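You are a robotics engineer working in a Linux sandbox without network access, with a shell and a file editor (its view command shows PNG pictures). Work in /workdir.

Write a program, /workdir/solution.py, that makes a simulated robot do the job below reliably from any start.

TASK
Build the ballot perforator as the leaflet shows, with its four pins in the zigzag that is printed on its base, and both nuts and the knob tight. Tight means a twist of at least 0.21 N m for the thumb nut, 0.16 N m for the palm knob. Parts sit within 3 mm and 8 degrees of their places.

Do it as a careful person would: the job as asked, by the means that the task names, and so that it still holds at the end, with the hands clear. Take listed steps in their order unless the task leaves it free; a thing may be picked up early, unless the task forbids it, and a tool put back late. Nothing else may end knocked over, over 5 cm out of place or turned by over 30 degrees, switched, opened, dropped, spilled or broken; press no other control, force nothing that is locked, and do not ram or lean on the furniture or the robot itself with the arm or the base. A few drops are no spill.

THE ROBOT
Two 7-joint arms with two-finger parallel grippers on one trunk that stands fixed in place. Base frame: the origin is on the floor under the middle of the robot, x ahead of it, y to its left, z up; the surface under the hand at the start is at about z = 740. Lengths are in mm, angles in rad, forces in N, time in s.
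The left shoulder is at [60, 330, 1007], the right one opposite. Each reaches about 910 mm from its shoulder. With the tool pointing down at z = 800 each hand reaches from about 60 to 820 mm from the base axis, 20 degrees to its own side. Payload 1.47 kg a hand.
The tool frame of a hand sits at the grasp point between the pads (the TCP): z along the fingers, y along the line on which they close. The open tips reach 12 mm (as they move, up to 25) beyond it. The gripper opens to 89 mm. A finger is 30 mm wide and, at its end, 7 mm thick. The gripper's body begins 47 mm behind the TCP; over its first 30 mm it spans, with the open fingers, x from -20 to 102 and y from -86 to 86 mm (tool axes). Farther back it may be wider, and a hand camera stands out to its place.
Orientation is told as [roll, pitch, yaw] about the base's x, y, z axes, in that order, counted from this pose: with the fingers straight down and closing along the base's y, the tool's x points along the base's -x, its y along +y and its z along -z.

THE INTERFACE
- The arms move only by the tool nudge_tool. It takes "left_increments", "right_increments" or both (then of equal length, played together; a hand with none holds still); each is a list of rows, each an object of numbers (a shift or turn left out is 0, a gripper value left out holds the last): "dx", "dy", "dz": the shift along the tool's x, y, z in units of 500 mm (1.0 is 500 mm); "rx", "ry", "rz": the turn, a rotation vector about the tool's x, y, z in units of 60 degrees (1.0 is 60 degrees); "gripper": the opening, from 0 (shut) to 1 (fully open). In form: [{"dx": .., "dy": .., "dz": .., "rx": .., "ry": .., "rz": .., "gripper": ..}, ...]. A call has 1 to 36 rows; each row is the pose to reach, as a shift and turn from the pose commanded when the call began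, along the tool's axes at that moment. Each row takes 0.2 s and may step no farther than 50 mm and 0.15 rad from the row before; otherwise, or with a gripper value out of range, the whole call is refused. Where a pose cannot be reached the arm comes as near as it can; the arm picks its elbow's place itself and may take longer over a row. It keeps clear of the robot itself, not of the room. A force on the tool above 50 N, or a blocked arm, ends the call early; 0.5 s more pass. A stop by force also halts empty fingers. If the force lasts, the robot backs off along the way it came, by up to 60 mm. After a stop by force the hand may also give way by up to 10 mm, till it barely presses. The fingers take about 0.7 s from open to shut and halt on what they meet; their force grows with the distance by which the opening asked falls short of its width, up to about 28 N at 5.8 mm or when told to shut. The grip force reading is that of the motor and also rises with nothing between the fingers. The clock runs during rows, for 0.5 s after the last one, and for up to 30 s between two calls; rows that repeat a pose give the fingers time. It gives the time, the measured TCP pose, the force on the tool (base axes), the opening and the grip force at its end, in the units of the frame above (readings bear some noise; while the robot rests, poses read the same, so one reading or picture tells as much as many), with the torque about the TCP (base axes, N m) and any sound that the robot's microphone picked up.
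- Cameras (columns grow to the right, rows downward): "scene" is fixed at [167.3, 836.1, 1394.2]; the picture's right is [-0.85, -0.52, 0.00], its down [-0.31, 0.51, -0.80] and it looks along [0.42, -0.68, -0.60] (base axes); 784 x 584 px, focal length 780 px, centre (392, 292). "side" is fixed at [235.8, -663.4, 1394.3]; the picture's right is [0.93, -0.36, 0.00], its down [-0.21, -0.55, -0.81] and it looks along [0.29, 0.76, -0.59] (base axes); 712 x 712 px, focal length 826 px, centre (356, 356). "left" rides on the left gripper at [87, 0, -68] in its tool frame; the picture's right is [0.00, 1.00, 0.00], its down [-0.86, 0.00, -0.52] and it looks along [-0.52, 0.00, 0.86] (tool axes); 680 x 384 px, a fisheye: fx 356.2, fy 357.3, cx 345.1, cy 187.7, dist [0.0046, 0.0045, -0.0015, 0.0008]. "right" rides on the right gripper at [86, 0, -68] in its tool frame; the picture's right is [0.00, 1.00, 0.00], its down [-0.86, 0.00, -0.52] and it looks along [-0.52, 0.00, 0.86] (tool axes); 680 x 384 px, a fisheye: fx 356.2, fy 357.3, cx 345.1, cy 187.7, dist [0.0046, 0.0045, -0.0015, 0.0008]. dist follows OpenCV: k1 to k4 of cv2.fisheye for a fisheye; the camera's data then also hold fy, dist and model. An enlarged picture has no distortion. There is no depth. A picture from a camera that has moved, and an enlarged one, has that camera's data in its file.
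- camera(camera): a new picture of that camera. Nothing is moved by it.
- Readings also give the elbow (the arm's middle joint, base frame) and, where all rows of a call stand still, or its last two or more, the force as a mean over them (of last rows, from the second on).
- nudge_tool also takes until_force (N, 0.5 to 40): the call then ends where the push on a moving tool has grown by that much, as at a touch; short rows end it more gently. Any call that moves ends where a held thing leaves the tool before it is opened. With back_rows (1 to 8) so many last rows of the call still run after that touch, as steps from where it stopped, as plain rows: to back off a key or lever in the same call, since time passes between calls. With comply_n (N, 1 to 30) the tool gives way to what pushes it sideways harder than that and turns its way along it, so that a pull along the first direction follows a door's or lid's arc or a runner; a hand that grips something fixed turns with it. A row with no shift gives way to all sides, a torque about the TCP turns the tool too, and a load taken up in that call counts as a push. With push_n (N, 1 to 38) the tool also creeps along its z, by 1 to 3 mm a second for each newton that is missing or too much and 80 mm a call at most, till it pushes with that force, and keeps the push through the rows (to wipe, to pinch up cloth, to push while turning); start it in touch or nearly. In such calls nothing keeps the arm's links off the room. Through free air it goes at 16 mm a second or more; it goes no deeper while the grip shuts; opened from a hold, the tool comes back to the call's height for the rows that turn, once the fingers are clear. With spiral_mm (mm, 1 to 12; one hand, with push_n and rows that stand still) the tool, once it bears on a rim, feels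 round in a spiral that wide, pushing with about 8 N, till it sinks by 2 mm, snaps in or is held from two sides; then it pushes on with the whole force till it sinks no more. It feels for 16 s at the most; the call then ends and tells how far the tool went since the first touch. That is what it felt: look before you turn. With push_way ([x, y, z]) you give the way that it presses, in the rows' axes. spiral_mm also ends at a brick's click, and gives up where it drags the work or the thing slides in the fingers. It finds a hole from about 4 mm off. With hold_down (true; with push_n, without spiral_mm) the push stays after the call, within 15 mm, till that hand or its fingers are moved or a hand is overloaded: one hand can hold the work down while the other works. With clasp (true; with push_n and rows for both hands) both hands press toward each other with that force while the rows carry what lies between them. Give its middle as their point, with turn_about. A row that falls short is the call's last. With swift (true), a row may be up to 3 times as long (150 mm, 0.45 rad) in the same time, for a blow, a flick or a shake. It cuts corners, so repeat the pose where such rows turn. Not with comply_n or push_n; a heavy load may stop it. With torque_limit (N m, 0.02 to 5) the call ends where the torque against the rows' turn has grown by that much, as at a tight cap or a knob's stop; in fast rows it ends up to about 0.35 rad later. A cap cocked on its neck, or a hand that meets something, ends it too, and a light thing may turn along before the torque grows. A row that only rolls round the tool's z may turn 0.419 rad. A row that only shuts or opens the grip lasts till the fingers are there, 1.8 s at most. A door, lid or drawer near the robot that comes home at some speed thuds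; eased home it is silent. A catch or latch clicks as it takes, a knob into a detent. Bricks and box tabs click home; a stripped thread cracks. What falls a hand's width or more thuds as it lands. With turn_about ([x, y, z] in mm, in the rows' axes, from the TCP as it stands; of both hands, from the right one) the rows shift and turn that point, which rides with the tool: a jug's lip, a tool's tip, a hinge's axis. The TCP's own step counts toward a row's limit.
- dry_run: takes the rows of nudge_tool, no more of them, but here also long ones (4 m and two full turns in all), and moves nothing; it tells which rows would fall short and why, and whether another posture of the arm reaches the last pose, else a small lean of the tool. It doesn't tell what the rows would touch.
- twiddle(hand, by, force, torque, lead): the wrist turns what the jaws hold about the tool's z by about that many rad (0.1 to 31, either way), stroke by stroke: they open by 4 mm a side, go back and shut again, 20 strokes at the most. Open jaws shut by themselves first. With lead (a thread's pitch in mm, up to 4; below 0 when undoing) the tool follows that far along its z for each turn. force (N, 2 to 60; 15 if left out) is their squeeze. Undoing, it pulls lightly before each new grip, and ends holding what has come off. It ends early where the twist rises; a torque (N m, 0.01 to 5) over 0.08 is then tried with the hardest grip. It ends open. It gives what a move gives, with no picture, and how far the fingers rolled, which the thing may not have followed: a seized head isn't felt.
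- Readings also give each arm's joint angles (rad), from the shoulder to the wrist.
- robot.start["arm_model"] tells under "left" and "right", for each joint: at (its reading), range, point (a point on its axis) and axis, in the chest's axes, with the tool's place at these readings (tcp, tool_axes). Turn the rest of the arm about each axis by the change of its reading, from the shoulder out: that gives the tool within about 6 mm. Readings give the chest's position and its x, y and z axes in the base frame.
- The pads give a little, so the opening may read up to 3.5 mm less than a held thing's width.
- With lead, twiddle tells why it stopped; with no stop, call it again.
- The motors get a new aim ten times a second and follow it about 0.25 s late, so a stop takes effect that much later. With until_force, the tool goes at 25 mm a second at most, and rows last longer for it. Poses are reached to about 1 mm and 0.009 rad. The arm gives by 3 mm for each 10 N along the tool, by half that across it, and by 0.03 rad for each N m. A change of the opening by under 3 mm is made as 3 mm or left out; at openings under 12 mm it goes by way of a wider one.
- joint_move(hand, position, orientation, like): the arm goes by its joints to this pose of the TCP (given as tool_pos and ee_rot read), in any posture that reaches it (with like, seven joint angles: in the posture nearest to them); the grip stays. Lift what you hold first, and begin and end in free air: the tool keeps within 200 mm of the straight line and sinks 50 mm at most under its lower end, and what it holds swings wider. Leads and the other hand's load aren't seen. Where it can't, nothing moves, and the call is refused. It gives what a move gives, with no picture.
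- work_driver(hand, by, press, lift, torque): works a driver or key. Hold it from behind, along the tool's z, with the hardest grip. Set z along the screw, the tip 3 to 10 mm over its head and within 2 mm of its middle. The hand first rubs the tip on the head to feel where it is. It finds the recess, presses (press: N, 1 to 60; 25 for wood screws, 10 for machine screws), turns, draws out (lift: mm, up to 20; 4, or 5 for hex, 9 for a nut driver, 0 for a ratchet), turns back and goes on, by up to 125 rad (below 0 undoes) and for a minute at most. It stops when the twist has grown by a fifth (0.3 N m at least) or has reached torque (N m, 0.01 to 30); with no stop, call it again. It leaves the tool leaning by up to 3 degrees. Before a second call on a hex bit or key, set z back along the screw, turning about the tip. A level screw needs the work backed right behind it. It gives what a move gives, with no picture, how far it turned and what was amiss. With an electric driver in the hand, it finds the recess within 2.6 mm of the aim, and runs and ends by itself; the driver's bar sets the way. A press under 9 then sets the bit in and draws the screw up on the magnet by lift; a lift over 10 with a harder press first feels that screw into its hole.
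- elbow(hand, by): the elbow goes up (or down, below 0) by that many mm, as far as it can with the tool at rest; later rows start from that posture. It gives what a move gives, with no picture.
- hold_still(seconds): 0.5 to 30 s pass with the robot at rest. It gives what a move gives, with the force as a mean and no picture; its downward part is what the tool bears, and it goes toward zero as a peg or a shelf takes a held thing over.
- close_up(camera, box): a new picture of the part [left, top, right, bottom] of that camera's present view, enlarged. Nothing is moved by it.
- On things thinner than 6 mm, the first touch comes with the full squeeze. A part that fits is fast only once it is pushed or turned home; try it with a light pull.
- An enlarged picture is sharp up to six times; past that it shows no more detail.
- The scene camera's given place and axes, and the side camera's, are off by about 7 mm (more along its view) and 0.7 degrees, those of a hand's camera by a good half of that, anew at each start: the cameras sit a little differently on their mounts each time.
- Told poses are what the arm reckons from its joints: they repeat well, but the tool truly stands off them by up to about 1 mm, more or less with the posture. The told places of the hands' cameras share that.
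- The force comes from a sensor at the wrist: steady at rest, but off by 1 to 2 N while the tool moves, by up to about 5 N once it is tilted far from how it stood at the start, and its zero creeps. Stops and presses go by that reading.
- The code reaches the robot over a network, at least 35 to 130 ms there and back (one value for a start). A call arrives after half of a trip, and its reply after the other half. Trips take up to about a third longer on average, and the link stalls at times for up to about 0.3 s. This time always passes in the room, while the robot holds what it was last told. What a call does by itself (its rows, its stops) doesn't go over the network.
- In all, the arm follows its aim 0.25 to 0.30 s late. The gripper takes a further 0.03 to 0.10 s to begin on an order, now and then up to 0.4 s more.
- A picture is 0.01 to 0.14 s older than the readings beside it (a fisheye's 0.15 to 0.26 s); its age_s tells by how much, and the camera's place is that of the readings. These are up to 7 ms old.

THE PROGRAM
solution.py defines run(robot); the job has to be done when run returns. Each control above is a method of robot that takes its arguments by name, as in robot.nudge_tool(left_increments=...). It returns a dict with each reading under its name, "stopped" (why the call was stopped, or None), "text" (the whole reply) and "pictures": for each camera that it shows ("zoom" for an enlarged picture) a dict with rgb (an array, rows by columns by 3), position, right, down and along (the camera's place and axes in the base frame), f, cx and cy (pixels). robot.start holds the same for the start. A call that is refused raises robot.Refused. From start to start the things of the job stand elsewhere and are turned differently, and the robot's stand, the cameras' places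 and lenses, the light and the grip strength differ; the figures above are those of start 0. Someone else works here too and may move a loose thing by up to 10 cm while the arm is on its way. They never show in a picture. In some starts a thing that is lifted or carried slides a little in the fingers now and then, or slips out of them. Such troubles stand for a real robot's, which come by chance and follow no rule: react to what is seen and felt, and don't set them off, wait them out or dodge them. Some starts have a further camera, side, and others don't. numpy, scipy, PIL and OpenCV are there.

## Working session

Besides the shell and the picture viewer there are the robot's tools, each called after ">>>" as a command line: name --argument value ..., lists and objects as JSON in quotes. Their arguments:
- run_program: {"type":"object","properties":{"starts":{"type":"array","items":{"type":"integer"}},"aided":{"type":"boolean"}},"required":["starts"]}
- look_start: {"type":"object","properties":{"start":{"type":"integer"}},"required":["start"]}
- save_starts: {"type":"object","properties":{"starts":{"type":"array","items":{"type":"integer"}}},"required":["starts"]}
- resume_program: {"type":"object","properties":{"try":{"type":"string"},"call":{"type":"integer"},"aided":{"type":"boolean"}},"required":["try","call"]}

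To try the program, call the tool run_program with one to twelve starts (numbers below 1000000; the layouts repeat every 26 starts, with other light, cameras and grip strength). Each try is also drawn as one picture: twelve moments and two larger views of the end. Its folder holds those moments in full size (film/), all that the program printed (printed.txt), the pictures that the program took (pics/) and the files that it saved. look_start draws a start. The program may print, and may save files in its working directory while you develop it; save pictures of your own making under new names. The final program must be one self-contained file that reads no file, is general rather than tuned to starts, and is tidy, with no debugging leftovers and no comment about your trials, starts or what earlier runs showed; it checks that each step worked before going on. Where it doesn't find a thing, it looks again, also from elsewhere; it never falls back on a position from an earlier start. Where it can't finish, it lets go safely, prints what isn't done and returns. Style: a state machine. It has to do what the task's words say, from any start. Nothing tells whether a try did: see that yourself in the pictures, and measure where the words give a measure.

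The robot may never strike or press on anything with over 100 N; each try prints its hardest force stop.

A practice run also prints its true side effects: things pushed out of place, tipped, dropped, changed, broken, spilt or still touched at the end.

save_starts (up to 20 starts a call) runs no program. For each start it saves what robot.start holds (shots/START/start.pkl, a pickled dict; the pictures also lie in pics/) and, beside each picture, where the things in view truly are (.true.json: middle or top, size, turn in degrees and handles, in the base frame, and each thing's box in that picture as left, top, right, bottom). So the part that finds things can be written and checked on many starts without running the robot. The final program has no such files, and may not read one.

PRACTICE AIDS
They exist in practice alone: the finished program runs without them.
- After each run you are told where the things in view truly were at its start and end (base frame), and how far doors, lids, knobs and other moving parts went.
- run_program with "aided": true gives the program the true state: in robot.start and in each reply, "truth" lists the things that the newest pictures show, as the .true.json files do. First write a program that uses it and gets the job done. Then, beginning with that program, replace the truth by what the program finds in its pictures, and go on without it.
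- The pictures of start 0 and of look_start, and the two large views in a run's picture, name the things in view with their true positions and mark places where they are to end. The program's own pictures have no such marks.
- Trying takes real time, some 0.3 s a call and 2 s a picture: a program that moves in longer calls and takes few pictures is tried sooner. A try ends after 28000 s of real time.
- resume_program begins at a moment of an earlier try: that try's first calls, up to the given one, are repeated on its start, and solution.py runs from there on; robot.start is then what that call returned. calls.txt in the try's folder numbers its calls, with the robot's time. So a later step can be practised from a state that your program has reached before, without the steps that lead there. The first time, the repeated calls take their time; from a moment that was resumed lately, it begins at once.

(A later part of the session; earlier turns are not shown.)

```bash
cd /workdir && ls -la . src dev runs | head -100 && wc -l src/*.py dev/*.py
```

```text
.:
total 56
drwxr-xr-x  9 agent agent  4096 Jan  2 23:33 .
drwxr-xr-x 22 root  root   4096 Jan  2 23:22 ..
drwxr-xr-x  2 agent agent  4096 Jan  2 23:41 dev
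drwxr-xr-x  2 agent agent  4096 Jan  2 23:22 pics
drwxr-xr-x 19 agent agent  4096 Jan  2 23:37 runs
drwxr-xr-x 28 agent agent  4096 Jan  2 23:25 shots
-rw-r--r--  1 agent agent 12518 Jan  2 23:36 solution.py
drwxr-xr-x  2 agent agent  4096 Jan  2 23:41 src
drwxr-xr-x  3 agent agent  4096 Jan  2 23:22 start0
drwxr-xr-x  2 agent agent  4096 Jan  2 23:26 v

dev:
total 96
drwxr-xr-x 2 agent agent  4096 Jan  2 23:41 .
drwxr-xr-x 9 agent agent  4096 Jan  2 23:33 ..
-rwxr-xr-x 1 agent agent   259 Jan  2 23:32 build.sh
-rw-r--r-- 1 agent agent 12544 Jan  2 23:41 cal.pkl
-rw-r--r-- 1 agent agent  1947 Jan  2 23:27 e1.py
-rw-r--r-- 1 agent agent  1336 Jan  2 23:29 e2.py
-rw-r--r-- 1 agent agent  1035 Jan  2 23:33 e3.py
-rw-r--r-- 1 agent agent  1704 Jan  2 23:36 e4.py
-rw-r--r-- 1 agent agent  2407 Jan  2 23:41 ld.py
-rw-r--r-- 1 agent agent 28801 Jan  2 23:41 lib.py
-rw-r--r-- 1 agent agent  2848 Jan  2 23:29 mini.py
-rw-r--r-- 1 agent agent  3200 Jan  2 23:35 mini2.py
-rw-r--r-- 1 agent agent   780 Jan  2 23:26 mont.py
-rw-r--r-- 1 agent agent   593 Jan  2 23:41 t_cal.py

runs:
total 76
drwxr-xr-x 19 agent agent 4096 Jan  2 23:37 .
drwxr-xr-x  9 agent agent 4096 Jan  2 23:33 ..
drwxr-xr-x  4 agent agent 4096 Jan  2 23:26 003_start0
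drwxr-xr-x  4 agent agent 4096 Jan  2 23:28 004_start0
drwxr-xr-x  4 agent agent 4096 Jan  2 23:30 005_start0
drwxr-xr-x  4 agent agent 4096 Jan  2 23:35 006_start0
drwxr-xr-x  4 agent agent 4096 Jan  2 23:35 006_start1
drwxr-xr-x  4 agent agent 4096 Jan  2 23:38 007_start0
drwxr-xr-x  4 agent agent 4096 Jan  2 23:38 007_start1
drwxr-xr-x  4 agent agent 4096 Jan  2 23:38 007_start10
drwxr-xr-x  4 agent agent 4096 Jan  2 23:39 007_start11
drwxr-xr-x  4 agent agent 4096 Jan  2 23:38 007_start2
drwxr-xr-x  4 agent agent 4096 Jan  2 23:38 007_start3
drwxr-xr-x  4 agent agent 4096 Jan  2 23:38 007_start4
drwxr-xr-x  4 agent agent 4096 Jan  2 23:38 007_start5
drwxr-xr-x  4 agent agent 4096 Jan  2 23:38 007_start6
drwxr-xr-x  4 agent agent 4096 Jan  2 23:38 007_start7
drwxr-xr-x  4 agent agent 4096 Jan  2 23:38 007_start8
drwxr-xr-x  4 agent agent 4096 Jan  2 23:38 007_start9

src:
total 52
drwxr-xr-x 2 agent agent  4096 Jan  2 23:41 .
drwxr-xr-x 9 agent agent  4096 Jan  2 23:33 ..
-rw-r--r-- 1 agent agent   653 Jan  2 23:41 00_head.py
-rw-r--r-- 1 agent agent  2351 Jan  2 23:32 10_geometry.py
-rw-r--r-- 1 agent agent  4627 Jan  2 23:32 20_arm.py
-rw-r--r-- 1 agent agent  6020 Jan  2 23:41 30_shapes.py
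-rw-r--r-- 1 agent agent  4337 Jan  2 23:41 35_parts.py
-rw-r--r-- 1 agent agent 10813 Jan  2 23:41 40_vision.py
   16 src/00_head.py
   85 src/10_geometry.py
   80 src/20_arm.py
  114 src/30_shapes.py
   91 src/35_parts.py
  203 src/40_vision.py
   28 dev/e1.py
   23 dev/e2.py
   19 dev/e3.py
   32 dev/e4.py
   43 dev/ld.py
  589 dev/lib.py
   51 dev/mini.py
   44 dev/mini2.py
   14 dev/mont.py
    9 dev/t_cal.py
 1441 total
```

```bash
cd /workdir && cat src/00_head.py src/10_geometry.py src/20_arm.py src/30_shapes.py
```

```text
"""Builds the ballot perforator: three plates, two sleeves, four pins, press plate, two nuts and the knob.

The hand cameras are calibrated on the base, the parts are found by colour and measured by fitting their
outlines, and every grip is planned against a model of the arms and of what stands on the table.
A state machine (class Job, at the end) takes the parts in the leaflet's order and checks each step.
Lengths are in mm, angles in rad; a pose is a 4 x 4 matrix.
"""
import functools
import itertools
from dataclasses import dataclass, field

import cv2
import numpy as np
from scipy import ndimage
from scipy.spatial.transform import Rotation

# ---------------------------------------------------------------------------------------------- poses

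X, Y, Z = np.eye(3)
DOWN = np.diag([-1.0, 1.0, -1.0])
HANDS = ("left", "right")
rad = np.radians


def norm(v):
    return np.sqrt(np.einsum("...i,...i->...", v, v))


def unit(v):
    return v / (norm(v)[..., None] + 1e-12)


def wrap(angle):
    return (angle + np.pi) % (2 * np.pi) - np.pi


def turn(axis, angle):
    """Rotation about a unit axis, for one angle or an array of them."""
    k = np.array([[0, -axis[2], axis[1]], [axis[2], 0, -axis[0]], [-axis[1], axis[0], 0]])
    a = np.asarray(angle, float)[..., None, None]
    return np.eye(3) + np.sin(a) * k + (1 - np.cos(a)) * (k @ k)


def pose(position=(0, 0, 0), rotation=np.eye(3)):
    position = np.asarray(position, float)
    out = np.zeros(np.broadcast_shapes(position.shape[:-1], rotation.shape[:-2]) + (4, 4))
    out[..., :3, :3], out[..., :3, 3], out[..., 3, 3] = rotation, position, 1
    return out


def spin(axis, angle, about=(0, 0, 0)):
    """The pose that turns about an axis through a point."""
    rotation, about = turn(axis, angle), np.asarray(about, float)
    return pose(about - rotation @ about, rotation)


def inv(p):
    rotation = np.swapaxes(p[..., :3, :3], -1, -2)
    return pose(-np.einsum("...ij,...j->...i", rotation, p[..., :3, 3]), rotation)


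def carry(p, points):
    """Points given in the frame of a pose (or of a stack of poses), in the outer frame."""
    points = np.asarray(points, float)
    return points @ np.swapaxes(p[..., :3, :3], -1, -2) + (p[..., None, :3, 3] if points.ndim > 1 else p[..., :3, 3])


def place(p):
    return p[..., :3, 3]


def raised(p, height):
    return pose(Z * height) @ p


def rotvec(p):
    return Rotation.from_matrix(p[:3, :3]).as_rotvec()


def twist(six):
    """The pose of a shift and a rotation vector."""
    return pose(six[:3], Rotation.from_rotvec(six[3:]).as_matrix())


def angle_between(a, b):
    return np.arccos(np.clip(np.sum(unit(a) * unit(b), -1), -1, 1))


def heading(v):
    return np.arctan2(v[..., 1], v[..., 0])


def swing(a, b):
    """The least rotation that takes direction a to direction b."""
    return turn(unit(np.cross(a, b)), angle_between(a, b))


def grid(*axes):
    return np.stack(np.meshgrid(*axes, indexing="ij"), -1).reshape(-1, len(axes)).astype(float)


# ---------------------------------------------------------------------------------------------- kinematics

def angle_about(axis, a, b):
    return np.arctan2(np.cross(a, b) @ axis, np.sum(a * b, -1) - (a @ axis) * (b @ axis))


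def two_angles(first, second, a, b, branch):
    """Angles about two square axes, the second one applied first, that take vector a to vector b."""
    u, v = np.broadcast_arrays(b @ first, a @ second)
    rest = np.sum(b * b, -1) - u * u - v * v
    middle = (u[:, None] * first + v[:, None] * second
              + (branch * np.sqrt(np.maximum(rest, 0)))[:, None] * np.cross(first, second))
    return angle_about(first, middle, b), angle_about(second, a, middle), rest >= 0


class Kinematics:
    """One arm, from the robot's own description of its joints."""

    ROLLS = np.arange(-2.9, 2.91, 0.05)

    def __init__(self, model, chest):
        self.at, self.limits = np.array(model["at"]), np.array(model["range"])
        self.points = carry(chest, model["point"])
        self.axes = unit(np.array(model["axis"]) @ chest[:3, :3].T)
        self.tool = chest @ pose(model["tcp"], np.array(model["tool_axes"]).T)
        self.shoulder, self.wrist = self.points[1], self.points[5]
        upper, fore = self.shoulder - self.points[3], self.wrist - self.points[3]
        self.upper, self.fore = norm(upper), norm(fore)
        self.straight = wrap(self.at[3] + angle_about(self.axes[3], fore, -upper))

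    def link(self, joint, angle):
        return spin(self.axes[joint], angle - self.at[joint], self.points[joint])

    def forward(self, q):
        """Tool poses, elbows and wrists of postures."""
        frames = list(itertools.accumulate((self.link(j, q[..., j]) for j in range(7)), np.matmul))
        return frames[6] @ self.tool, carry(frames[2], self.points[3]), carry(frames[3], self.wrist)

    def solutions(self, tools):
        """All postures (sampled over the last joint) that reach the tool poses, and whose pose each one is."""
        hand = (tools @ inv(self.tool))[:, None] @ inv(self.link(6, self.ROLLS))
        reach = norm(carry(hand, self.wrist) - self.shoulder)
        bend = (reach ** 2 - self.upper ** 2 - self.fore ** 2) / (2 * self.upper * self.fore)
        index, roll = np.nonzero((bend < np.cos(0.16)) & (bend > -0.9))
        index, roll, branch = np.tile(index, 2), np.tile(roll, 2), np.repeat([1.0, -1.0], len(index))
        hand, q4 = hand[index, roll], self.straight + np.arccos(bend[index, roll])
        elbow = self.link(3, q4)
        d5, d6, ok = two_angles(self.axes[4], self.axes[5], carry(inv(hand), self.shoulder) - self.wrist,
                                carry(inv(elbow), self.shoulder) - self.wrist, branch)
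        index, roll, hand, elbow, q4, d5, d6 = (a[ok] for a in (index, roll, hand, elbow, q4, d5, d6))
        outer = elbow[:, :3, :3] @ turn(self.axes[4], d5) @ turn(self.axes[5], d6)
        ball = hand[:, :3, :3] @ np.swapaxes(outer, 1, 2)
        postures = []
        for side in (1.0, -1.0):
            d1, d2, _ = two_angles(self.axes[0], self.axes[1], self.axes[2], ball @ self.axes[2], side)
            rest = np.swapaxes(turn(self.axes[0], d1) @ turn(self.axes[1], d2), 1, 2) @ ball
            d3 = angle_about(self.axes[2], self.axes[3], rest @ self.axes[3])
            postures.append(self.at + np.stack([d1, d2, d3, q4 - self.at[3], d5, d6, self.ROLLS[roll] - self.at[6]], 1))
        return wrap(np.concatenate(postures)), np.tile(index, 2)

    def strain(self, q):
        """How awkward postures are: infinite near a joint's limit, low with the elbow up and bent."""
        margin = np.minimum(q - self.limits[:, 0], self.limits[:, 1] - q)
        cost = (0.6 * q[..., 2] ** 2 + 0.15 * q[..., 4] ** 2 + 6 * np.sum(np.maximum(0.5 - margin, 0) ** 2, -1)
                + 5 * np.maximum(self.straight + 0.6 - q[..., 3], 0) ** 2 + 4 * np.maximum(q[..., 5] - 2.1, 0) ** 2
                + 0.5 * np.exp(-(q[..., 5] / 0.25) ** 2))
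        return np.where((margin.min(-1) > 0.12) & (np.abs(q[..., 2]) < 1.9) & (q[..., 5] < 2.6), cost, np.inf)

    def postures(self, tools, near=None, pull=0.0):
        """The best posture for each tool pose and its cost (infinite where there is none)."""
        q, index = self.solutions(tools)
        cost = self.strain(q)
        if near is not None:
            cost = cost + pull * np.sum((q - np.broadcast_to(near, (len(tools), 7))[index]) ** 2, 1)
        best, least = np.zeros((len(tools), 7)), np.full(len(tools), np.inf)
        order = np.argsort(-cost)
        best[index[order]], least[index[order]] = q[order], cost[order]
        return best, least


# ---------------------------------------------------------------------------------------------- solids

CREASE = 0.6  # how much an edge inside the outline counts


def line(a, b, step, weight):
    """Samples of a straight edge, as rows of point, direction and weight."""
    n = max(1, round(norm(b - a) / step))
    along = (np.arange(n)[:, None] + 0.5) / n
    return np.c_[a + along * (b - a), np.tile(unit(b - a), (n, 1)), np.full(n, weight)]


def circle(centre, radius, step, weight=1.0):
    angles = np.linspace(0, 2 * np.pi, max(10, round(2 * np.pi * radius / step)), endpoint=False)
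    out = np.c_[np.cos(angles), np.sin(angles), 0 * angles]
    return np.c_[centre + radius * out, np.cross(Z, out), np.full(len(out), weight)]


def slab(start, way, low, high):
    way = np.where(np.abs(way) < 1e-9, 1e-9, way)
    a, b = (low - start) / way, (high - start) / way
    return np.minimum(a, b), np.maximum(a, b)


class Box:
    """A block between two corners, with rounded edges if it has a fillet."""

    def __init__(self, low, high, fillet=0.0, frame=np.eye(4)):
        low, high = np.minimum(low, high), np.maximum(low, high)
        self.frame, self.half, self.fillet = frame @ pose((low + high) / 2), (high - low) / 2, fillet
        self.hull = carry(self.frame, grid(*[(-1, 1)] * 3) * self.half)

    def entry(self, start, way, grow):
        """How far along rays the solid, grown by some mm, begins (infinite where they miss it)."""
        near, far = slab(carry(inv(self.frame), start), way @ self.frame[:3, :3], -self.half - grow, self.half + grow)
        near, far = near.max(-1), far.min(-1)
        return np.where((near < far) & (far > 0), near, np.inf)

    def edges(self, eye, step):
        eye, half, rows = carry(inv(self.frame), eye), self.half - self.fillet, []
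        for k, (s, t) in itertools.product(range(3), grid((-1, 1), (-1, 1))):
            along, first, second = np.roll(np.eye(3), -k, 0) * [[1], [s], [t]]
            middle = (first + second) * half
            faces = int((eye - middle) @ first > self.fillet) + int((eye - middle) @ second > self.fillet)
            if faces == 1 or (faces == 2 and not self.fillet):
                out = unit(np.cross(along, eye - middle))
                middle = middle + self.fillet * out * np.sign(out @ (first + second))
                rows.append(line(middle - along * half, middle + along * half, step, 1.0 if faces == 1 else CREASE))
        rows = np.concatenate(rows + [np.zeros((0, 7))])
        return np.c_[carry(self.frame, rows[:, :3]), rows[:, 3:6] @ self.frame[:3, :3].T, rows[:, 6]]

    def skin(self, step):
        """Points that cover the surface."""
        points = grid(*[np.linspace(-1, 1, int(2 * h / step) + 2) for h in self.half])
        return carry(self.frame, points[np.abs(points).max(1) == 1] * self.half)


class Lathe:
    """A turned solid along z; its profile lists (radius, height) from the bottom up."""

    def __init__(self, profile, at=(0, 0), smooth=False):
        self.profile, self.at, self.smooth = np.array(profile, float), np.array([*at, 0.0]), smooth
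        self.hull = self.skin(4.0)

    def entry(self, start, way, grow):
        start, first = start - self.at, np.inf
        a = np.sum(way[..., :2] ** 2, -1) + 1e-12
        b, c = np.sum(start[..., :2] * way[..., :2], -1), np.sum(start[..., :2] ** 2, -1)
        for (r0, z0), (r1, z1) in itertools.pairwise(self.profile):
            if z1 > z0:
                root = np.sqrt(np.maximum(b * b - a * (c - ((min if grow < 0 else max)(r0, r1) + grow) ** 2), 0))
                near, far = slab(start[..., 2], way[..., 2], z0 - grow, z1 + grow)
                near, far = np.maximum(near, (-b - root) / a), np.minimum(far, (-b + root) / a)
                first = np.minimum(first, np.where((near < far) & (far > 0), near, np.inf))
        return first

    def edges(self, eye, step):
        eye, rows = eye - self.at, []
        normals = np.vstack([(0, -1), unit(np.diff(self.profile, axis=0)[:, ::-1] * (1, -1)), (0, 1)])
        for (r, z), below, above in zip(self.profile, normals, normals[1:]):
            ring = circle(Z * z, r, step)
            sight = np.c_[ring[:, :2] @ eye[:2] / r - r, np.full(len(ring), eye[2] - z)]
            faces = (sight @ below > 0).astype(int) + (sight @ above > 0)
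            convex = below[0] * above[1] > below[1] * above[0]
            ring[:, 6] = np.choose(faces, (0.0, float(convex), 0.0 if self.smooth else CREASE))
            rows.append(ring[ring[:, 6] > 0])
        for ((r0, z0), (r1, z1)), (out, up) in zip(itertools.pairwise(self.profile), normals[1:]):
            cosine = (r0 - up * (eye[2] - z0) / out) / (norm(eye[:2]) + 1e-9) if out > 0 else 2
            for side in (1, -1) if abs(cosine) < 1 else ():
                spoke = turn(Z, heading(eye) + side * np.arccos(cosine)) @ X
                rows.append(line(r0 * spoke + z0 * Z, r1 * spoke + z1 * Z, step, 1.0))
        return np.concatenate(rows) + np.r_[self.at, 0, 0, 0, 0]

    def skin(self, step):
        rings = [np.linspace(a, b, int(norm(b - a) / step) + 2) for a, b in itertools.pairwise(self.profile)]
        return np.concatenate([circle(self.at + Z * z, r, step)[:, :3] for r, z in np.unique(np.vstack(rings), axis=0)])


class Marks:
    """Circles (x, y, radius) and a rectangle on a face that looks up or down: holes and print."""

    def __init__(self, height, circles, rectangle=None, facing=1):
        self.height, self.circles, self.rectangle, self.facing = height, circles, rectangle, facing

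    def edges(self, eye, step):
        rows = [np.zeros((0, 7))]
        if (eye[2] - self.height) * self.facing > 0.15 * norm(eye):
            rows += [circle(np.array([x, y, self.height]), r, 0.6 * step) for x, y, r in self.circles]
            if self.rectangle:
                corners = grid(*self.rectangle, [self.height])[[0, 1, 3, 2, 0]]
                rows += [line(a, b, step, 1.0) for a, b in itertools.pairwise(corners)]
        return np.concatenate(rows)
```

```bash
cd /workdir && cat src/35_parts.py src/40_vision.py
```

```text
# ---------------------------------------------------------------------------------------------- the kit

@dataclass(eq=False)
class Kind:
    """A sort of thing: its shape, its colour and the ways in which it can lie on the table."""
    name: str
    colour: str
    solids: list
    marks: list = field(default_factory=list)
    rests: list = field(default_factory=lambda: [np.eye(4)])

    def __post_init__(self):
        self.hull = np.concatenate([solid.hull for solid in self.solids])
        self.middle = (self.hull.min(0) + self.hull.max(0)) / 2
        self.size = norm(np.ptp(self.hull, axis=0))
        self.round = isinstance(self.solids[0], Lathe)

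    def entry(self, where, start, way, grow):
        start, way = carry(inv(where), start), way @ where[:3, :3]
        return np.min([solid.entry(start, way, grow) for solid in self.solids], 0)


POST_X, POST_Y, POST_TOP, BASE_TOP = 60.0, 12.0, 105.0, 20.0
PIN_HOLES = grid((-33, -11, 11, 33), (-14, 14))
LABEL_DOTS = grid((-4.2, 14.6, 33.4, 52.2), (-42.6, -32.9))
POST_BORES = [(x, 0, 4.5) for x in (-POST_X, POST_X)]
PIN_TIP = np.array([0, 0, -40.0])


def drilled_plate(name, colour, thickness):
    holes = POST_BORES + [(x, y, 3.0) for x, y in PIN_HOLES]
    return Kind(name, colour, [Box((-75, -26, 0), (75, 26, thickness))], [Marks(thickness, holes)])


BASE = Kind("base", "green",
            [Box((-95, -50, 0), (95, 50, BASE_TOP), fillet=4)]
            + [Lathe([(4, BASE_TOP), (4, POST_TOP - 2), (3, POST_TOP)], (x, POST_Y)) for x in (-POST_X, POST_X)],
            [Marks(BASE_TOP, [(x, y, 3.8) for x, y in LABEL_DOTS], ((-65, 65), (-48, -28)))])
DIE = drilled_plate("die plate", "grey", 8)
GUIDE = drilled_plate("guide plate", "blue", 10)
CARRIER = drilled_plate("pin plate", "yellow", 8)
PRESS = Kind("press plate", "black",
             [Box((-75, -26, 13), (75, 26, 21)), Lathe([(3, 21), (3, 32), (2.2, 33)])],
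             [Marks(21, POST_BORES)])
SLEEVE = Kind("buffer sleeve", "red", [Lathe([(9, 0), (10, 1), (10, 19), (9, 20)])], [Marks(20, [(0, 0, 4.6)])])
PIN = Kind("marking pin", "steel", [Lathe([(1.2, -40), (2.5, -37.5), (2.5, -6), (6, -6), (6, 6)])],
           rests=[pose(Z * 6.7, turn(Y, rad(83)))])
NUT = Kind("thumb nut", "yellow", [Lathe([(9, 0), (9, 4), (14.75, 4), (14.75, 13), (13.75, 14)])],
           [Marks(14, [(0, 0, 4.2)])])
KNOB = Kind("palm knob", "black", [Lathe([(9, 0), (9, 14), (19, 18), (19, 28), (12, 31), (3, 32)], smooth=True)])
REST = Kind("plate rest", "wood",
            [Box((56, -75, 0), (68, 75, 12)), Box((-56, -75, 0), (-68, 75, 12)), Box((-56, -12, 0), (56, 12, 4))])
BLOCK = Kind("pin block", "wood", [Box((-90, -22, 0), (90, 22, 30))],
             [Marks(30, [(x, 0, 3.2) for x in (-66, -22, 22, 66)])])
LEAFLET = Kind("leaflet", "paper", [Box((-210, 0, 0), (210, 2, 300), frame=spin(X, rad(-28)))])
PLATES = (DIE, GUIDE, CARRIER, PRESS)


def tip_reach(opening):
    """How far the finger tips stand beyond the TCP: they advance on their links as they close."""
    return np.sqrt(54.7 ** 2 - (opening / 2 - 9.35) ** 2) - 30.04


@functools.cache
def gripper(opening):
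    """The hand at an opening, in the tool frame; its first four solids are the fingers."""
    tip, y, sides = tip_reach(opening), opening / 2, (1, -1)
    solids = [Box((-16, s * y, tip - 40), (16, s * (y + 6.5), tip)) for s in sides]
    solids += [Box((-8, s * (y + 6), tip - 42), (8, s * (y + 13), tip - 8)) for s in sides]
    for s in sides:
        link = pose((0, s * (y + 10), tip - 46), turn(X, s * rad(45)))
        solids += [Box((-15, s * min(y + 2, 30), -50), (15, s * (y + 16), tip - 39)),
                   Box((-9, -7, -22), (9, 7, 0), frame=link),
                   Box((-6, s * (y + 22), -90), (6, s * min(y + 52, 87), tip - 57))]
    solids += [Box((-25, -51, -90), (25, 51, -47)), Box((-36, -51, -160), (36, 51, -90)),
               Box((-56, -17, -121), (-30, 17, -80)), Box((-45, -55, -235), (45, 55, -160)),
               Box((-13, -13, -28), (13, 13, -2), frame=pose((86, 0, -68), turn(Y, rad(-31)))),
               Box((-70, -6, -28), (0, 6, -16), frame=pose((86, 0, -68), turn(Y, rad(-33))))]
    return Kind("gripper", "black", solids)


@dataclass(eq=False)
class Thing:
    kind: Kind
    pose: np.ndarray

    @property
    def middle(self):
        return carry(self.pose, self.kind.middle)


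# ---------------------------------------------------------------------------------------------- pictures

@dataclass
class Camera:
    """A hand's camera: where it is said to sit, where it was measured to sit, and how it sees the table's colour."""
    told: np.ndarray
    mount: np.ndarray
    table_hue: np.ndarray = None


def log_colours(rgb, floor):
    """Lightness, redness and blueness on a log scale, so that shade changes the first one only."""
    red, green, blue = np.moveaxis(np.log(rgb.astype(np.float32) + floor), -1, 0)
    return np.dstack([(red + green + blue) / 3, red - green, blue - green])


def sample(image, pixels):
    pixels = pixels.astype(np.float32)
    return cv2.remap(image, pixels[..., 0], pixels[..., 1], cv2.INTER_LINEAR, borderMode=cv2.BORDER_REPLICATE)


class View:
    """One enlarged picture of a hand's camera."""

    def __init__(self, picture, camera, tool, opening):
        self.rgb, self.f = picture["rgb"], picture["f"]
        self.centre = np.array([picture["cx"], picture["cy"]]) - 0.5
        self.camera, self.tool = camera, tool
        self.fingers = Thing(Kind("fingers", "black", gripper(round(opening)).solids[:11]), tool)
        self.colours = log_colours(self.rgb, 14.0)

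    @property
    def pose(self):
        return self.tool @ self.camera.mount

    def project(self, points):
        local = carry(inv(self.pose), points)
        return self.centre + self.f * local[..., :2] / np.maximum(local[..., 2:], 1.0)

    def rays(self, pixels):
        return np.concatenate([(pixels - self.centre) / self.f, np.ones_like(pixels[..., :1])], -1) @ self.pose[:3, :3].T

    def holds(self, pixels, border=4):
        return np.all((pixels > border) & (pixels < np.array(self.rgb.shape[1::-1]) - 1 - border), -1)


def visible_edges(thing, eye, others, step):
    """Samples of the edges of a thing that can be seen from a point: places, directions and weights."""
    kind, local = thing.kind, carry(inv(thing.pose), eye)
    rows = np.concatenate([item.edges(local, step) for item in kind.solids + kind.marks])
    points = carry(thing.pose, rows[:, :3])
    way, far = unit(points - eye), norm(points - eye)
    free = kind.entry(thing.pose, eye, way, -0.15) > far
    for other in others:
        offset = other.middle - eye
        if other is not thing and np.any(norm(np.cross(way, offset)) < other.kind.size / 2 + 2):
            free &= other.kind.entry(other.pose, eye, way, 0.7) > far - 2.5
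    return points[free], rows[free, 3:6] @ thing.pose[:3, :3].T, rows[free, 6]


class Probe:
    """The edges that a picture shows within some mm to either side of a thing's expected edges."""

    def __init__(self, thing, view, others, reach):
        eye = place(view.pose)
        points, ways, weights = visible_edges(thing, eye, [*others, view.fingers], thing.kind.size / 60)
        pixels = view.project(points)
        inside = view.holds(pixels)
        points, ways, pixels, self.weights = points[inside], ways[inside], pixels[inside], weights[inside]
        self.view, self.points, self.normals = view, points, unit(np.cross(ways, points - eye))
        self.pixel = carry(inv(view.pose), thing.middle)[2].clip(30) / view.f
        self.step = max(0.7 * self.pixel, reach / 40)
        count = int(reach / self.step) + 7
        self.offsets = np.arange(-count, count + 1) * self.step
        self.strength = self.found = np.zeros((0, len(self.offsets)))
        if len(points):
            self.scan(pixels, unit(view.project(points + 0.1 * ways) - pixels))

    def scan(self, pixels, along):
        across = along[:, ::-1] * (1, -1)
        across = across * np.sum((self.view.project(self.points + self.normals) - pixels) * across, 1)[:, None]
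        coarse = self.step / self.pixel
        image = cv2.GaussianBlur(self.view.colours, (0, 0), 0.5 * coarse) if coarse > 1.2 else self.view.colours
        spots = pixels[:, None] + self.offsets[:, None] * across[:, None]
        profile = np.mean([sample(image, spots + k * along[:, None]) for k in (-3, -1.5, 0, 1.5, 3)], 0)
        sharp, soft = (ndimage.gaussian_filter1d(profile, width, 1, order=1) for width in (1.2, 4.0))
        slope = norm((sharp - soft) * (1, 1.5, 1.5)) * (np.sum(sharp * (sharp - soft), -1) > 0)
        before, after = np.roll(slope, 1, 1), np.roll(slope, -1, 1)
        peak = (slope > before) & (slope >= after) & self.view.holds(spots, 2)
        peak[:, :3] = peak[:, -3:] = False
        above_noise = np.maximum(slope - 0.003, 0)
        self.strength = peak * above_noise / (above_noise + 0.012)
        self.found = self.offsets + peak * self.step * (after - before) / (4 * slope - 2 * before - 2 * after + 1e-9)

    def motion(self, frame):
        """How far each sample moves across its edge for a small shift and turn of the thing, in a frame's axes."""
        normals = self.normals @ frame[:3, :3]
        return np.c_[normals, np.cross(carry(inv(frame), self.points), normals)]

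    def nearest(self, expected, tolerance):
        """For each sample the most likely edge near its expected offset, and how much it counts."""
        tolerance = max(tolerance, 0.8 * self.pixel)
        merit = self.strength * np.exp(-0.5 * ((self.found - np.reshape(expected, (-1, 1))) / tolerance) ** 2)
        rows, best = np.arange(len(merit)), merit.argmax(1)
        return self.found[rows, best], merit[rows, best] * self.weights

    def merits(self, shifts, tolerance):
        """The support for each of many sets of offsets."""
        span = np.arange(-int(2.5 * tolerance / self.step) - 1, int(2.5 * tolerance / self.step) + 2)
        bell = -0.5 * (span * self.step / max(tolerance, self.step)) ** 2
        table = np.exp(ndimage.grey_dilation(np.log(self.strength + 1e-3), structure=bell[None]))
        table[:, [0, -1]] = 0
        columns = np.clip(np.rint((shifts - self.offsets[0]) / self.step), 0, table.shape[1] - 1).astype(int)
        return table[np.arange(len(table)), columns] @ self.weights


EDGE_NOISE = 0.5  # mm; more than one sample's scatter, since neighbours err together


def settle(probes, motions, start, spread, pull, tolerances):
    """Robust least squares: the change that brings the samples onto edges, drawn lightly toward `pull`."""
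    change = start
    for tolerance in tolerances:
        normal, right = np.diag(spread ** -2.0), pull / spread ** 2
        for probe, motion in zip(probes, motions):
            found, weight = probe.nearest(motion @ change, tolerance)
            normal = normal + motion.T * weight @ motion / EDGE_NOISE ** 2
            right = right + motion.T * weight @ found / EDGE_NOISE ** 2
        change = np.linalg.solve(normal, right)
    return change


def search(probes, motions, spread, reach):
    """A narrowing random search for the change with the most support."""
    random = np.random.default_rng(0)
    changes = random.normal(size=(700, len(spread))) * spread * random.uniform(0, 1.2, (700, 1))
    for tolerance in reach * np.geomspace(0.16, 0.04, 6):
        merit = sum(probe.merits(changes @ motion.T, tolerance) for probe, motion in zip(probes, motions))
        merit = merit * (1 - 0.004 * np.sum((changes / spread) ** 2, 1))
        best = changes[np.argsort(-merit)[:30]]
        a, b, c = best[random.integers(30, size=(3, 400))]
        changes = np.vstack([best, a + (b - c) * random.uniform(0, 0.8, (400, len(spread)))])
    return best[0]


def support(probes):
    """The share of the expected edges that the pictures show, from 0 to 1."""
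    return (sum(probe.nearest(0.0, 0.35)[1].sum() for probe in probes)
            / (sum(probe.weights.sum() for probe in probes) + 5))


def fit(thing, views, others, reach, spread, axes=np.eye(3)):
    """The pose near a thing's own that best explains the pictures, and its support.

    spread says how far it may be off (three shifts, three turns in degrees, along the given axes).
    """
    spread = np.r_[spread[:3], rad(spread[3:])] + 1e-5
    trial, total = Thing(thing.kind, thing.pose), np.zeros(6)
    others = [other for other in others if other is not thing]
    for share in (1.0, 0.4, 0.15, 0.0):
        near = max(share * reach, 1.0)
        probes = [Probe(trial, view, others, near) for view in views]
        frame = pose(trial.middle, axes)
        motions = [probe.motion(frame) for probe in probes]
        change = search(probes, motions, share * spread, near) if near > 1 else np.zeros(6)
        change = settle(probes, motions, change, spread, -total, [max(0.3, 0.06 * near)] * 2 + [0.2] * 2)
        trial.pose, total = frame @ twist(change) @ inv(frame) @ trial.pose, total + change
    return trial.pose, support([Probe(trial, view, others, 1.0) for view in views])


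def calibrate(camera, things, views, others):
    """Finds where the camera truly sits, together with the places of level things that it saw from all sides."""
    spread = np.r_[[5.0] * 3, [0.012] * 3, np.tile([10, 10, 10, 1e-5, 1e-5, 0.1], len(things))]
    marks = []
    for (k, thing), view in itertools.product(enumerate(things), views):
        seen, quality = fit(thing, [view], others, 20, (7, 7, 4, 0.6, 0.6, 2))
        probe = Probe(Thing(thing.kind, seen), view, [other for other in others if other is not thing], 1.0)
        found, weight = probe.nearest(0.0, 0.3)
        if quality > 0.35:
            edge = probe.points + found[:, None] * probe.normals
            marks.append((k, view, carry(inv(seen), probe.points), carry(inv(view.pose), edge),
                          probe.normals @ view.pose[:3, :3], weight))
    total, misses = np.zeros(len(spread)), [np.inf]
    for tolerance in (50, 50, 2, 1, 0.5, 0.5) if marks else ():
        normal, right, misses = np.diag(spread ** -2.0), -total / spread ** 2, []
        for k, view, model, edge, normals, weight in marks:
            points, normals = carry(things[k].pose, model), normals @ view.pose[:3, :3].T
            miss = np.sum((carry(view.pose, edge) - points) * normals, 1)
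            motion = np.zeros((len(miss), len(spread)))
            for columns, frame, sign in ((0, view.pose, -1), (6 * k + 6, things[k].pose, 1)):
                local = normals @ frame[:3, :3]
                motion[:, columns:columns + 6] = sign * np.c_[local, np.cross(carry(inv(frame), points), local)]
            misses.append(np.sqrt(np.average(miss ** 2, weights=weight)))
            weight = weight / (1 + (misses[-1] / tolerance) ** 2) / EDGE_NOISE ** 2
            normal, right = normal + motion.T * weight @ motion, right + motion.T * weight @ miss
        change = np.linalg.solve(normal, right)
        total += change
        camera.mount = camera.mount @ twist(change[:6])
        for thing, six in zip(things, change[6:].reshape(-1, 6)):
            thing.pose = thing.pose @ twist(six)
    return np.array(misses)
```

```bash
cd /workdir && cat dev/ld.py dev/mini2.py dev/t_cal.py dev/build.sh; cat /tmp/cal.py | head -120
```

```text
import json,cv2,numpy as np,sys,pickle,glob,os
sys.path.insert(0,'/workdir/dev')
from mont import mont
np.set_printoptions(precision=2,suppress=True,linewidth=170)
def loadlog(run,tag=None):
    L=pickle.load(open(f'/workdir/runs/{run}/log.pkl','rb'))
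    L=[z for z in L if tag is None or z['tag']==tag]
    if L and 'png' not in L[0]:
        J={}
        for f in glob.glob(f'/workdir/runs/{run}/pics/*zoom.json'):
            c=json.load(open(f)); J[tuple(np.round(c['position'],1))+(c['f'],c['cx'])]=f[:-5]+'.png'
        for z in L:
            k=tuple(np.round((z['tool']@z['mount'])[:3,3],1))+(z['f'],z['cx'])
            if k in J: z['rgb']=cv2.imread(J[k])[:,:,::-1].copy()
        return [z for z in L if 'rgb' in z]
    for z in L: z['rgb']=cv2.imread(f"/workdir/runs/{run}/{z['png']}")[:,:,::-1].copy()
    return L
def truth(s):
    T={}
    for f in glob.glob(f'/workdir/shots/{s%26}/pics/*.true.json'):
        for t in json.load(open(f))['things']: T[(t['name'],tuple(t['centre']))]=t
    return list(T.values())
from lib import *
import lib
KINDS={'perforator base':BASE,'die plate':DIE,'guide plate':GUIDE,'pin plate':CARRIER,'press plate':PRESS,'marking pin':PIN,'buffer sleeve':SLEEVE,'thumb nut':NUT,'palm knob':KNOB,'plate rest':REST,'pin block':BLOCK}
def views(run,tag=None,cams=None):
    L=loadlog(run,tag); cams={} if cams is None else cams; V=[]
    for z in L:
        c=cams.setdefault(z['hand'],Camera(z['mount'],z['mount']))
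        v=View(z,c,z['tool'],z['w']); v.tag=z['tag']; v.hand=z['hand']; v.z=z; V.append(v)
    return V,cams
def tthing(t):
    k=KINDS[t['name']]; return Thing(k,pose(np.array(t['centre'])-Z*t['size'][2]/2,turn(Z,rad(t['yaw']))))
def draw(v,things,others=(),crop=None,gamma=.6,size=None):
    im=(255*(v.rgb[:,:,::-1]/255.)**gamma).astype(np.uint8).copy(); o=np.zeros(2); s=1
    if crop is not None:
        p=v.project(carry(crop.pose,crop.kind.hull)); c=(p.min(0)+p.max(0))/2; h=np.ptp(p,axis=0).max()*.58; o=c-h; size=size or 680; s=size/(2*h)
        im=cv2.warpAffine(im,np.array([[s,0,-o[0]*s],[0,s,-o[1]*s]]),(size,size),flags=cv2.INTER_CUBIC)
    for t in things:
        P,_,w=visible_edges(t,place(v.pose),[*others,v.fingers],t.kind.size/60)
        for p,k in zip((v.project(P)-o)*s,w):
            if np.abs(p).max()<5000: cv2.circle(im,(int(p[0]*16),int(p[1]*16)),12,(0,255,0) if k==1 else (255,0,255),-1,cv2.LINE_AA,4)
    return im
import pickle, time
class Mini:
    def __init__(s,robot):
        s.r=robot; s.last=st=robot.start; s.n=0; s.log=[]; s.out=open('log.txt','w')
        chest=pose(st['chest position'],np.array(st['chest axes']).T)
        s.k={h:Kinematics(st['arm_model'][h],chest) for h in HANDS}
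        s.mount={h:inv(s.pose(h))@s.cam(st['pictures'][h]) for h in HANDS}
    def cam(s,c): return pose(c['position'],Rotation.from_matrix(np.c_[c['right'],c['down'],c['along']]).as_matrix())
    def pose(s,h): return pose(s.last[h+'_tool_pos'],Rotation.from_euler('xyz',s.last[h+'_ee_rot']).as_matrix()@DOWN)
    def q(s,h): return np.array(s.last[h+'_joint angles'])
    def p(s,*a): print(*a,file=s.out,flush=True)
    def call(s,name,**k):
        s.n+=1; t=time.time(); r=getattr(s.r,name)(**k); s.dt=time.time()-t
        if 'left_tool_pos' in r: s.last=r
        return r
    def show(s,h,tag=''):
        r=s.last; s.p(tag,'t',r['time'],r[h+'_tool_pos'],r[h+'_ee_rot'],'F',r[h+'_wrist_force'],'T',r[h+'_torque'],'w',r[h+'_grip_width'],r[h+'_grasp_force'],r['stopped'],'dt %.1f'%s.dt,[l for l in r['text'].split('\n') if not l.startswith(('left','right','chest','time'))])
    def jm(s,h,T):
        q,c=s.k[h].postures(T[None],s.q(h),0.02)
        if not np.isfinite(c[0]): return False
        try: s.call('joint_move',hand=h,position=place(T).tolist(),orientation=Rotation.from_matrix(T[:3,:3]@DOWN).as_euler('xyz').tolist(),like=q[0].tolist())
        except s.r.Refused as e: s.p('refused',e,s.q(h),q[0].round(2)); return False
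        s.p('jm',h,'dq',(s.q(h)-q[0]).round(2),'dp',(place(s.pose(h))-place(T)).round(1),s.last['stopped'],'t',s.last['time'],'dt %.1f'%s.dt); return True
    def move(s,h,T,g=None,step=40,hold=0,**k):
        D=inv(s.pose(h))@T; d=place(D); w=rotvec(D)
        n=int(max(1,np.ceil(norm(d)/step),np.ceil(norm(w)/.14))); rows=[]
        for i in list(range(1,n+1))+[n]*hold:
            row=dict(zip(('dx','dy','dz','rx','ry','rz'),map(float,np.r_[d/500,w/(np.pi/3)]*i/n)))
            if g is not None: row['gripper']=g/89
            rows.append(row)
        return s.call('nudge_tool',**{h+'_increments':rows},**k)
    def grip(s,h,g): return s.call('nudge_tool',**{h+'_increments':[{'gripper':g/89}]})
    def shot(s,h,P=None,size=0,tag='',box=None):
        if box is None:
            c=s.r.start['pictures'][h]; p=carry(inv(s.pose(h)@s.mount[h]),P); th=np.arctan2(norm(p[:2]),p[2]); u=np.array([c['cx'],c['cy']])+c['f']*th*unit(p[:2]); half=size/2/norm(p)*c['f']
            box=[int(max(0,u[0]-half)),int(max(0,u[1]-half)),int(min(680,u[0]+half)),int(min(384,u[1]+half))]
        z=s.call('close_up',camera=h,box=box)['pictures']['zoom']
        cv2.imwrite(f'my{s.n:04d}.png',z['rgb'][:,:,::-1])
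        s.log.append(dict(png=f'my{s.n:04d}.png',n=s.n,tag=tag,hand=h,tool=s.cam(z)@inv(s.mount[h]),mount=s.mount[h],f=z['f'],cx=z['cx'],cy=z['cy'],q=s.q(h),w=s.last[h+'_grip_width']))
        pickle.dump(s.log,open('log.pkl','wb'))
    def eye(s,h,P,yaw,tilt,d,roll=0):
        R=turn(Z,yaw)@turn(Y,tilt)@turn(X,roll)@DOWN
        return pose(np.array(P)-R@carry(s.mount[h],Z*d),R)
    def park(s,h): s.jm(h,pose([280,520 if h=='left' else -480,1050],turn(Z,np.pi)@DOWN))
from ld import *; import time
out={}
for s in range(12):
    V,cams=views(f'007_start{s}','base'); t=[t for t in truth(s) if 'base' in t['name']][0]; B={}
    for h in HANDS:
        b=tthing(t); t0=time.time(); m=calibrate(cams[h],[b],[v for v in V if v.hand==h],[]); D=inv(cams[h].told)@cams[h].mount; B[h]=b.pose
        print(s,h,m,place(D),np.degrees(rotvec(D)),place(b.pose)-[*t['centre'][:2],740],'%.2f'%(np.degrees(heading(b.pose[:3,0]))-t['yaw']),'%.1fs'%(time.time()-t0))
    out[s]=({h:(c.told,c.mount) for h,c in cams.items()},B)
pickle.dump(out,open('/workdir/dev/cal.pkl','wb'))
#!/bin/bash
# builds dev/lib.py (for offline use) and, with arguments, solution.py = src + the given files
cd /workdir; cat src/*.py > dev/lib.py
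if [ "$1" = final ]; then cat src/*.py > solution.py; elif [ -n "$1" ]; then cat src/*.py "$@" > solution.py; fi
import sys; sys.path.insert(0,'dev')
from ld import *; from lib import *
from scipy.optimize import least_squares
def pr(z,C,P):
    p=carry(inv(C),P); return np.c_[z['cx']+z['f']*p[:,0]/p[:,2],z['cy']+z['f']*p[:,1]/p[:,2]]
for s in (0,1):
    L=loadlog(f'006_start{s}','label'); base=[t for t in truth(s) if 'base' in t['name']][0]
    B=pose([*base['centre'][:2],740],turn(Z,rad(base['yaw'])))
    O=[]
    for z in L:
        im=z['rgb'].astype(float); red=np.log((im[...,0]+3)/(im[...,1]+3))>0.6
        lab,n=ndimage.label(red); pts=[]
        C=z['tool']@z['mount']
        for i,sl in enumerate(ndimage.find_objects(lab)):
            m=lab==i+1
            if not 200<m.sum()<2500: continue
            g=im[...,1]; ring=ndimage.binary_dilation(m,iterations=5); w=np.clip((np.percentile(g[ring&~m],85)-g)/(np.percentile(g[ring&~m],85)-np.median(g[m]))*2-.5,0,1)*ring
            v,u=ndimage.center_of_mass(w); d=C[:3,:3]@[(u-z['cx'])/z['f'],(v-z['cy'])/z['f'],1]; P=place(C)+d*(755-C[2,3])/d[2]; p=carry(inv(B),P)
            area=m.sum()*(norm(P-place(C))/z['f'])**2/abs(unit(d)[2])/norm(d)**3
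            if abs(p[0])<80 and -55<p[1]<-15: pts.append((p[0],u,v,*P,area))
        pts=np.array(sorted(pts))
        if len(pts)==4 and pts[:,6].min()>.9*pts[:,6].max(): O.append((z,pts[:,1:3],pts[:,3:6]))
    for h in HANDS:
        Oh=[o for o in O if o[0]['hand']==h]; P0=np.mean([o[2] for o in Oh],0)
        for fs in (0,1):
            def res(x):
                P=P0+x[7:].reshape(4,3); r=[]
                for z,u,_ in Oh:
                    C=z['tool']@z['mount']@twist(x[:6]); zz=dict(z,f=z['f']*(1+fs*x[6])); r.append((pr(zz,C,P)-u)/z['f']*norm(P-place(C))[:,None])
                return np.ravel(r)
            r=least_squares(res,np.zeros(19),x_scale='jac'); e=r.fun.reshape(-1,4,2)
            print(s,h,len(Oh),'t',r.x[:3],'r',np.degrees(r.x[3:6]),'f %.4f'%r.x[6],'rms %.3f'%e.std(),'within view %.3f'%(e-e.mean(1,keepdims=True)).std())
            print('   ',carry(inv(B),P0+r.x[7:].reshape(4,3)).ravel())
        print(e.mean(1).T)
```

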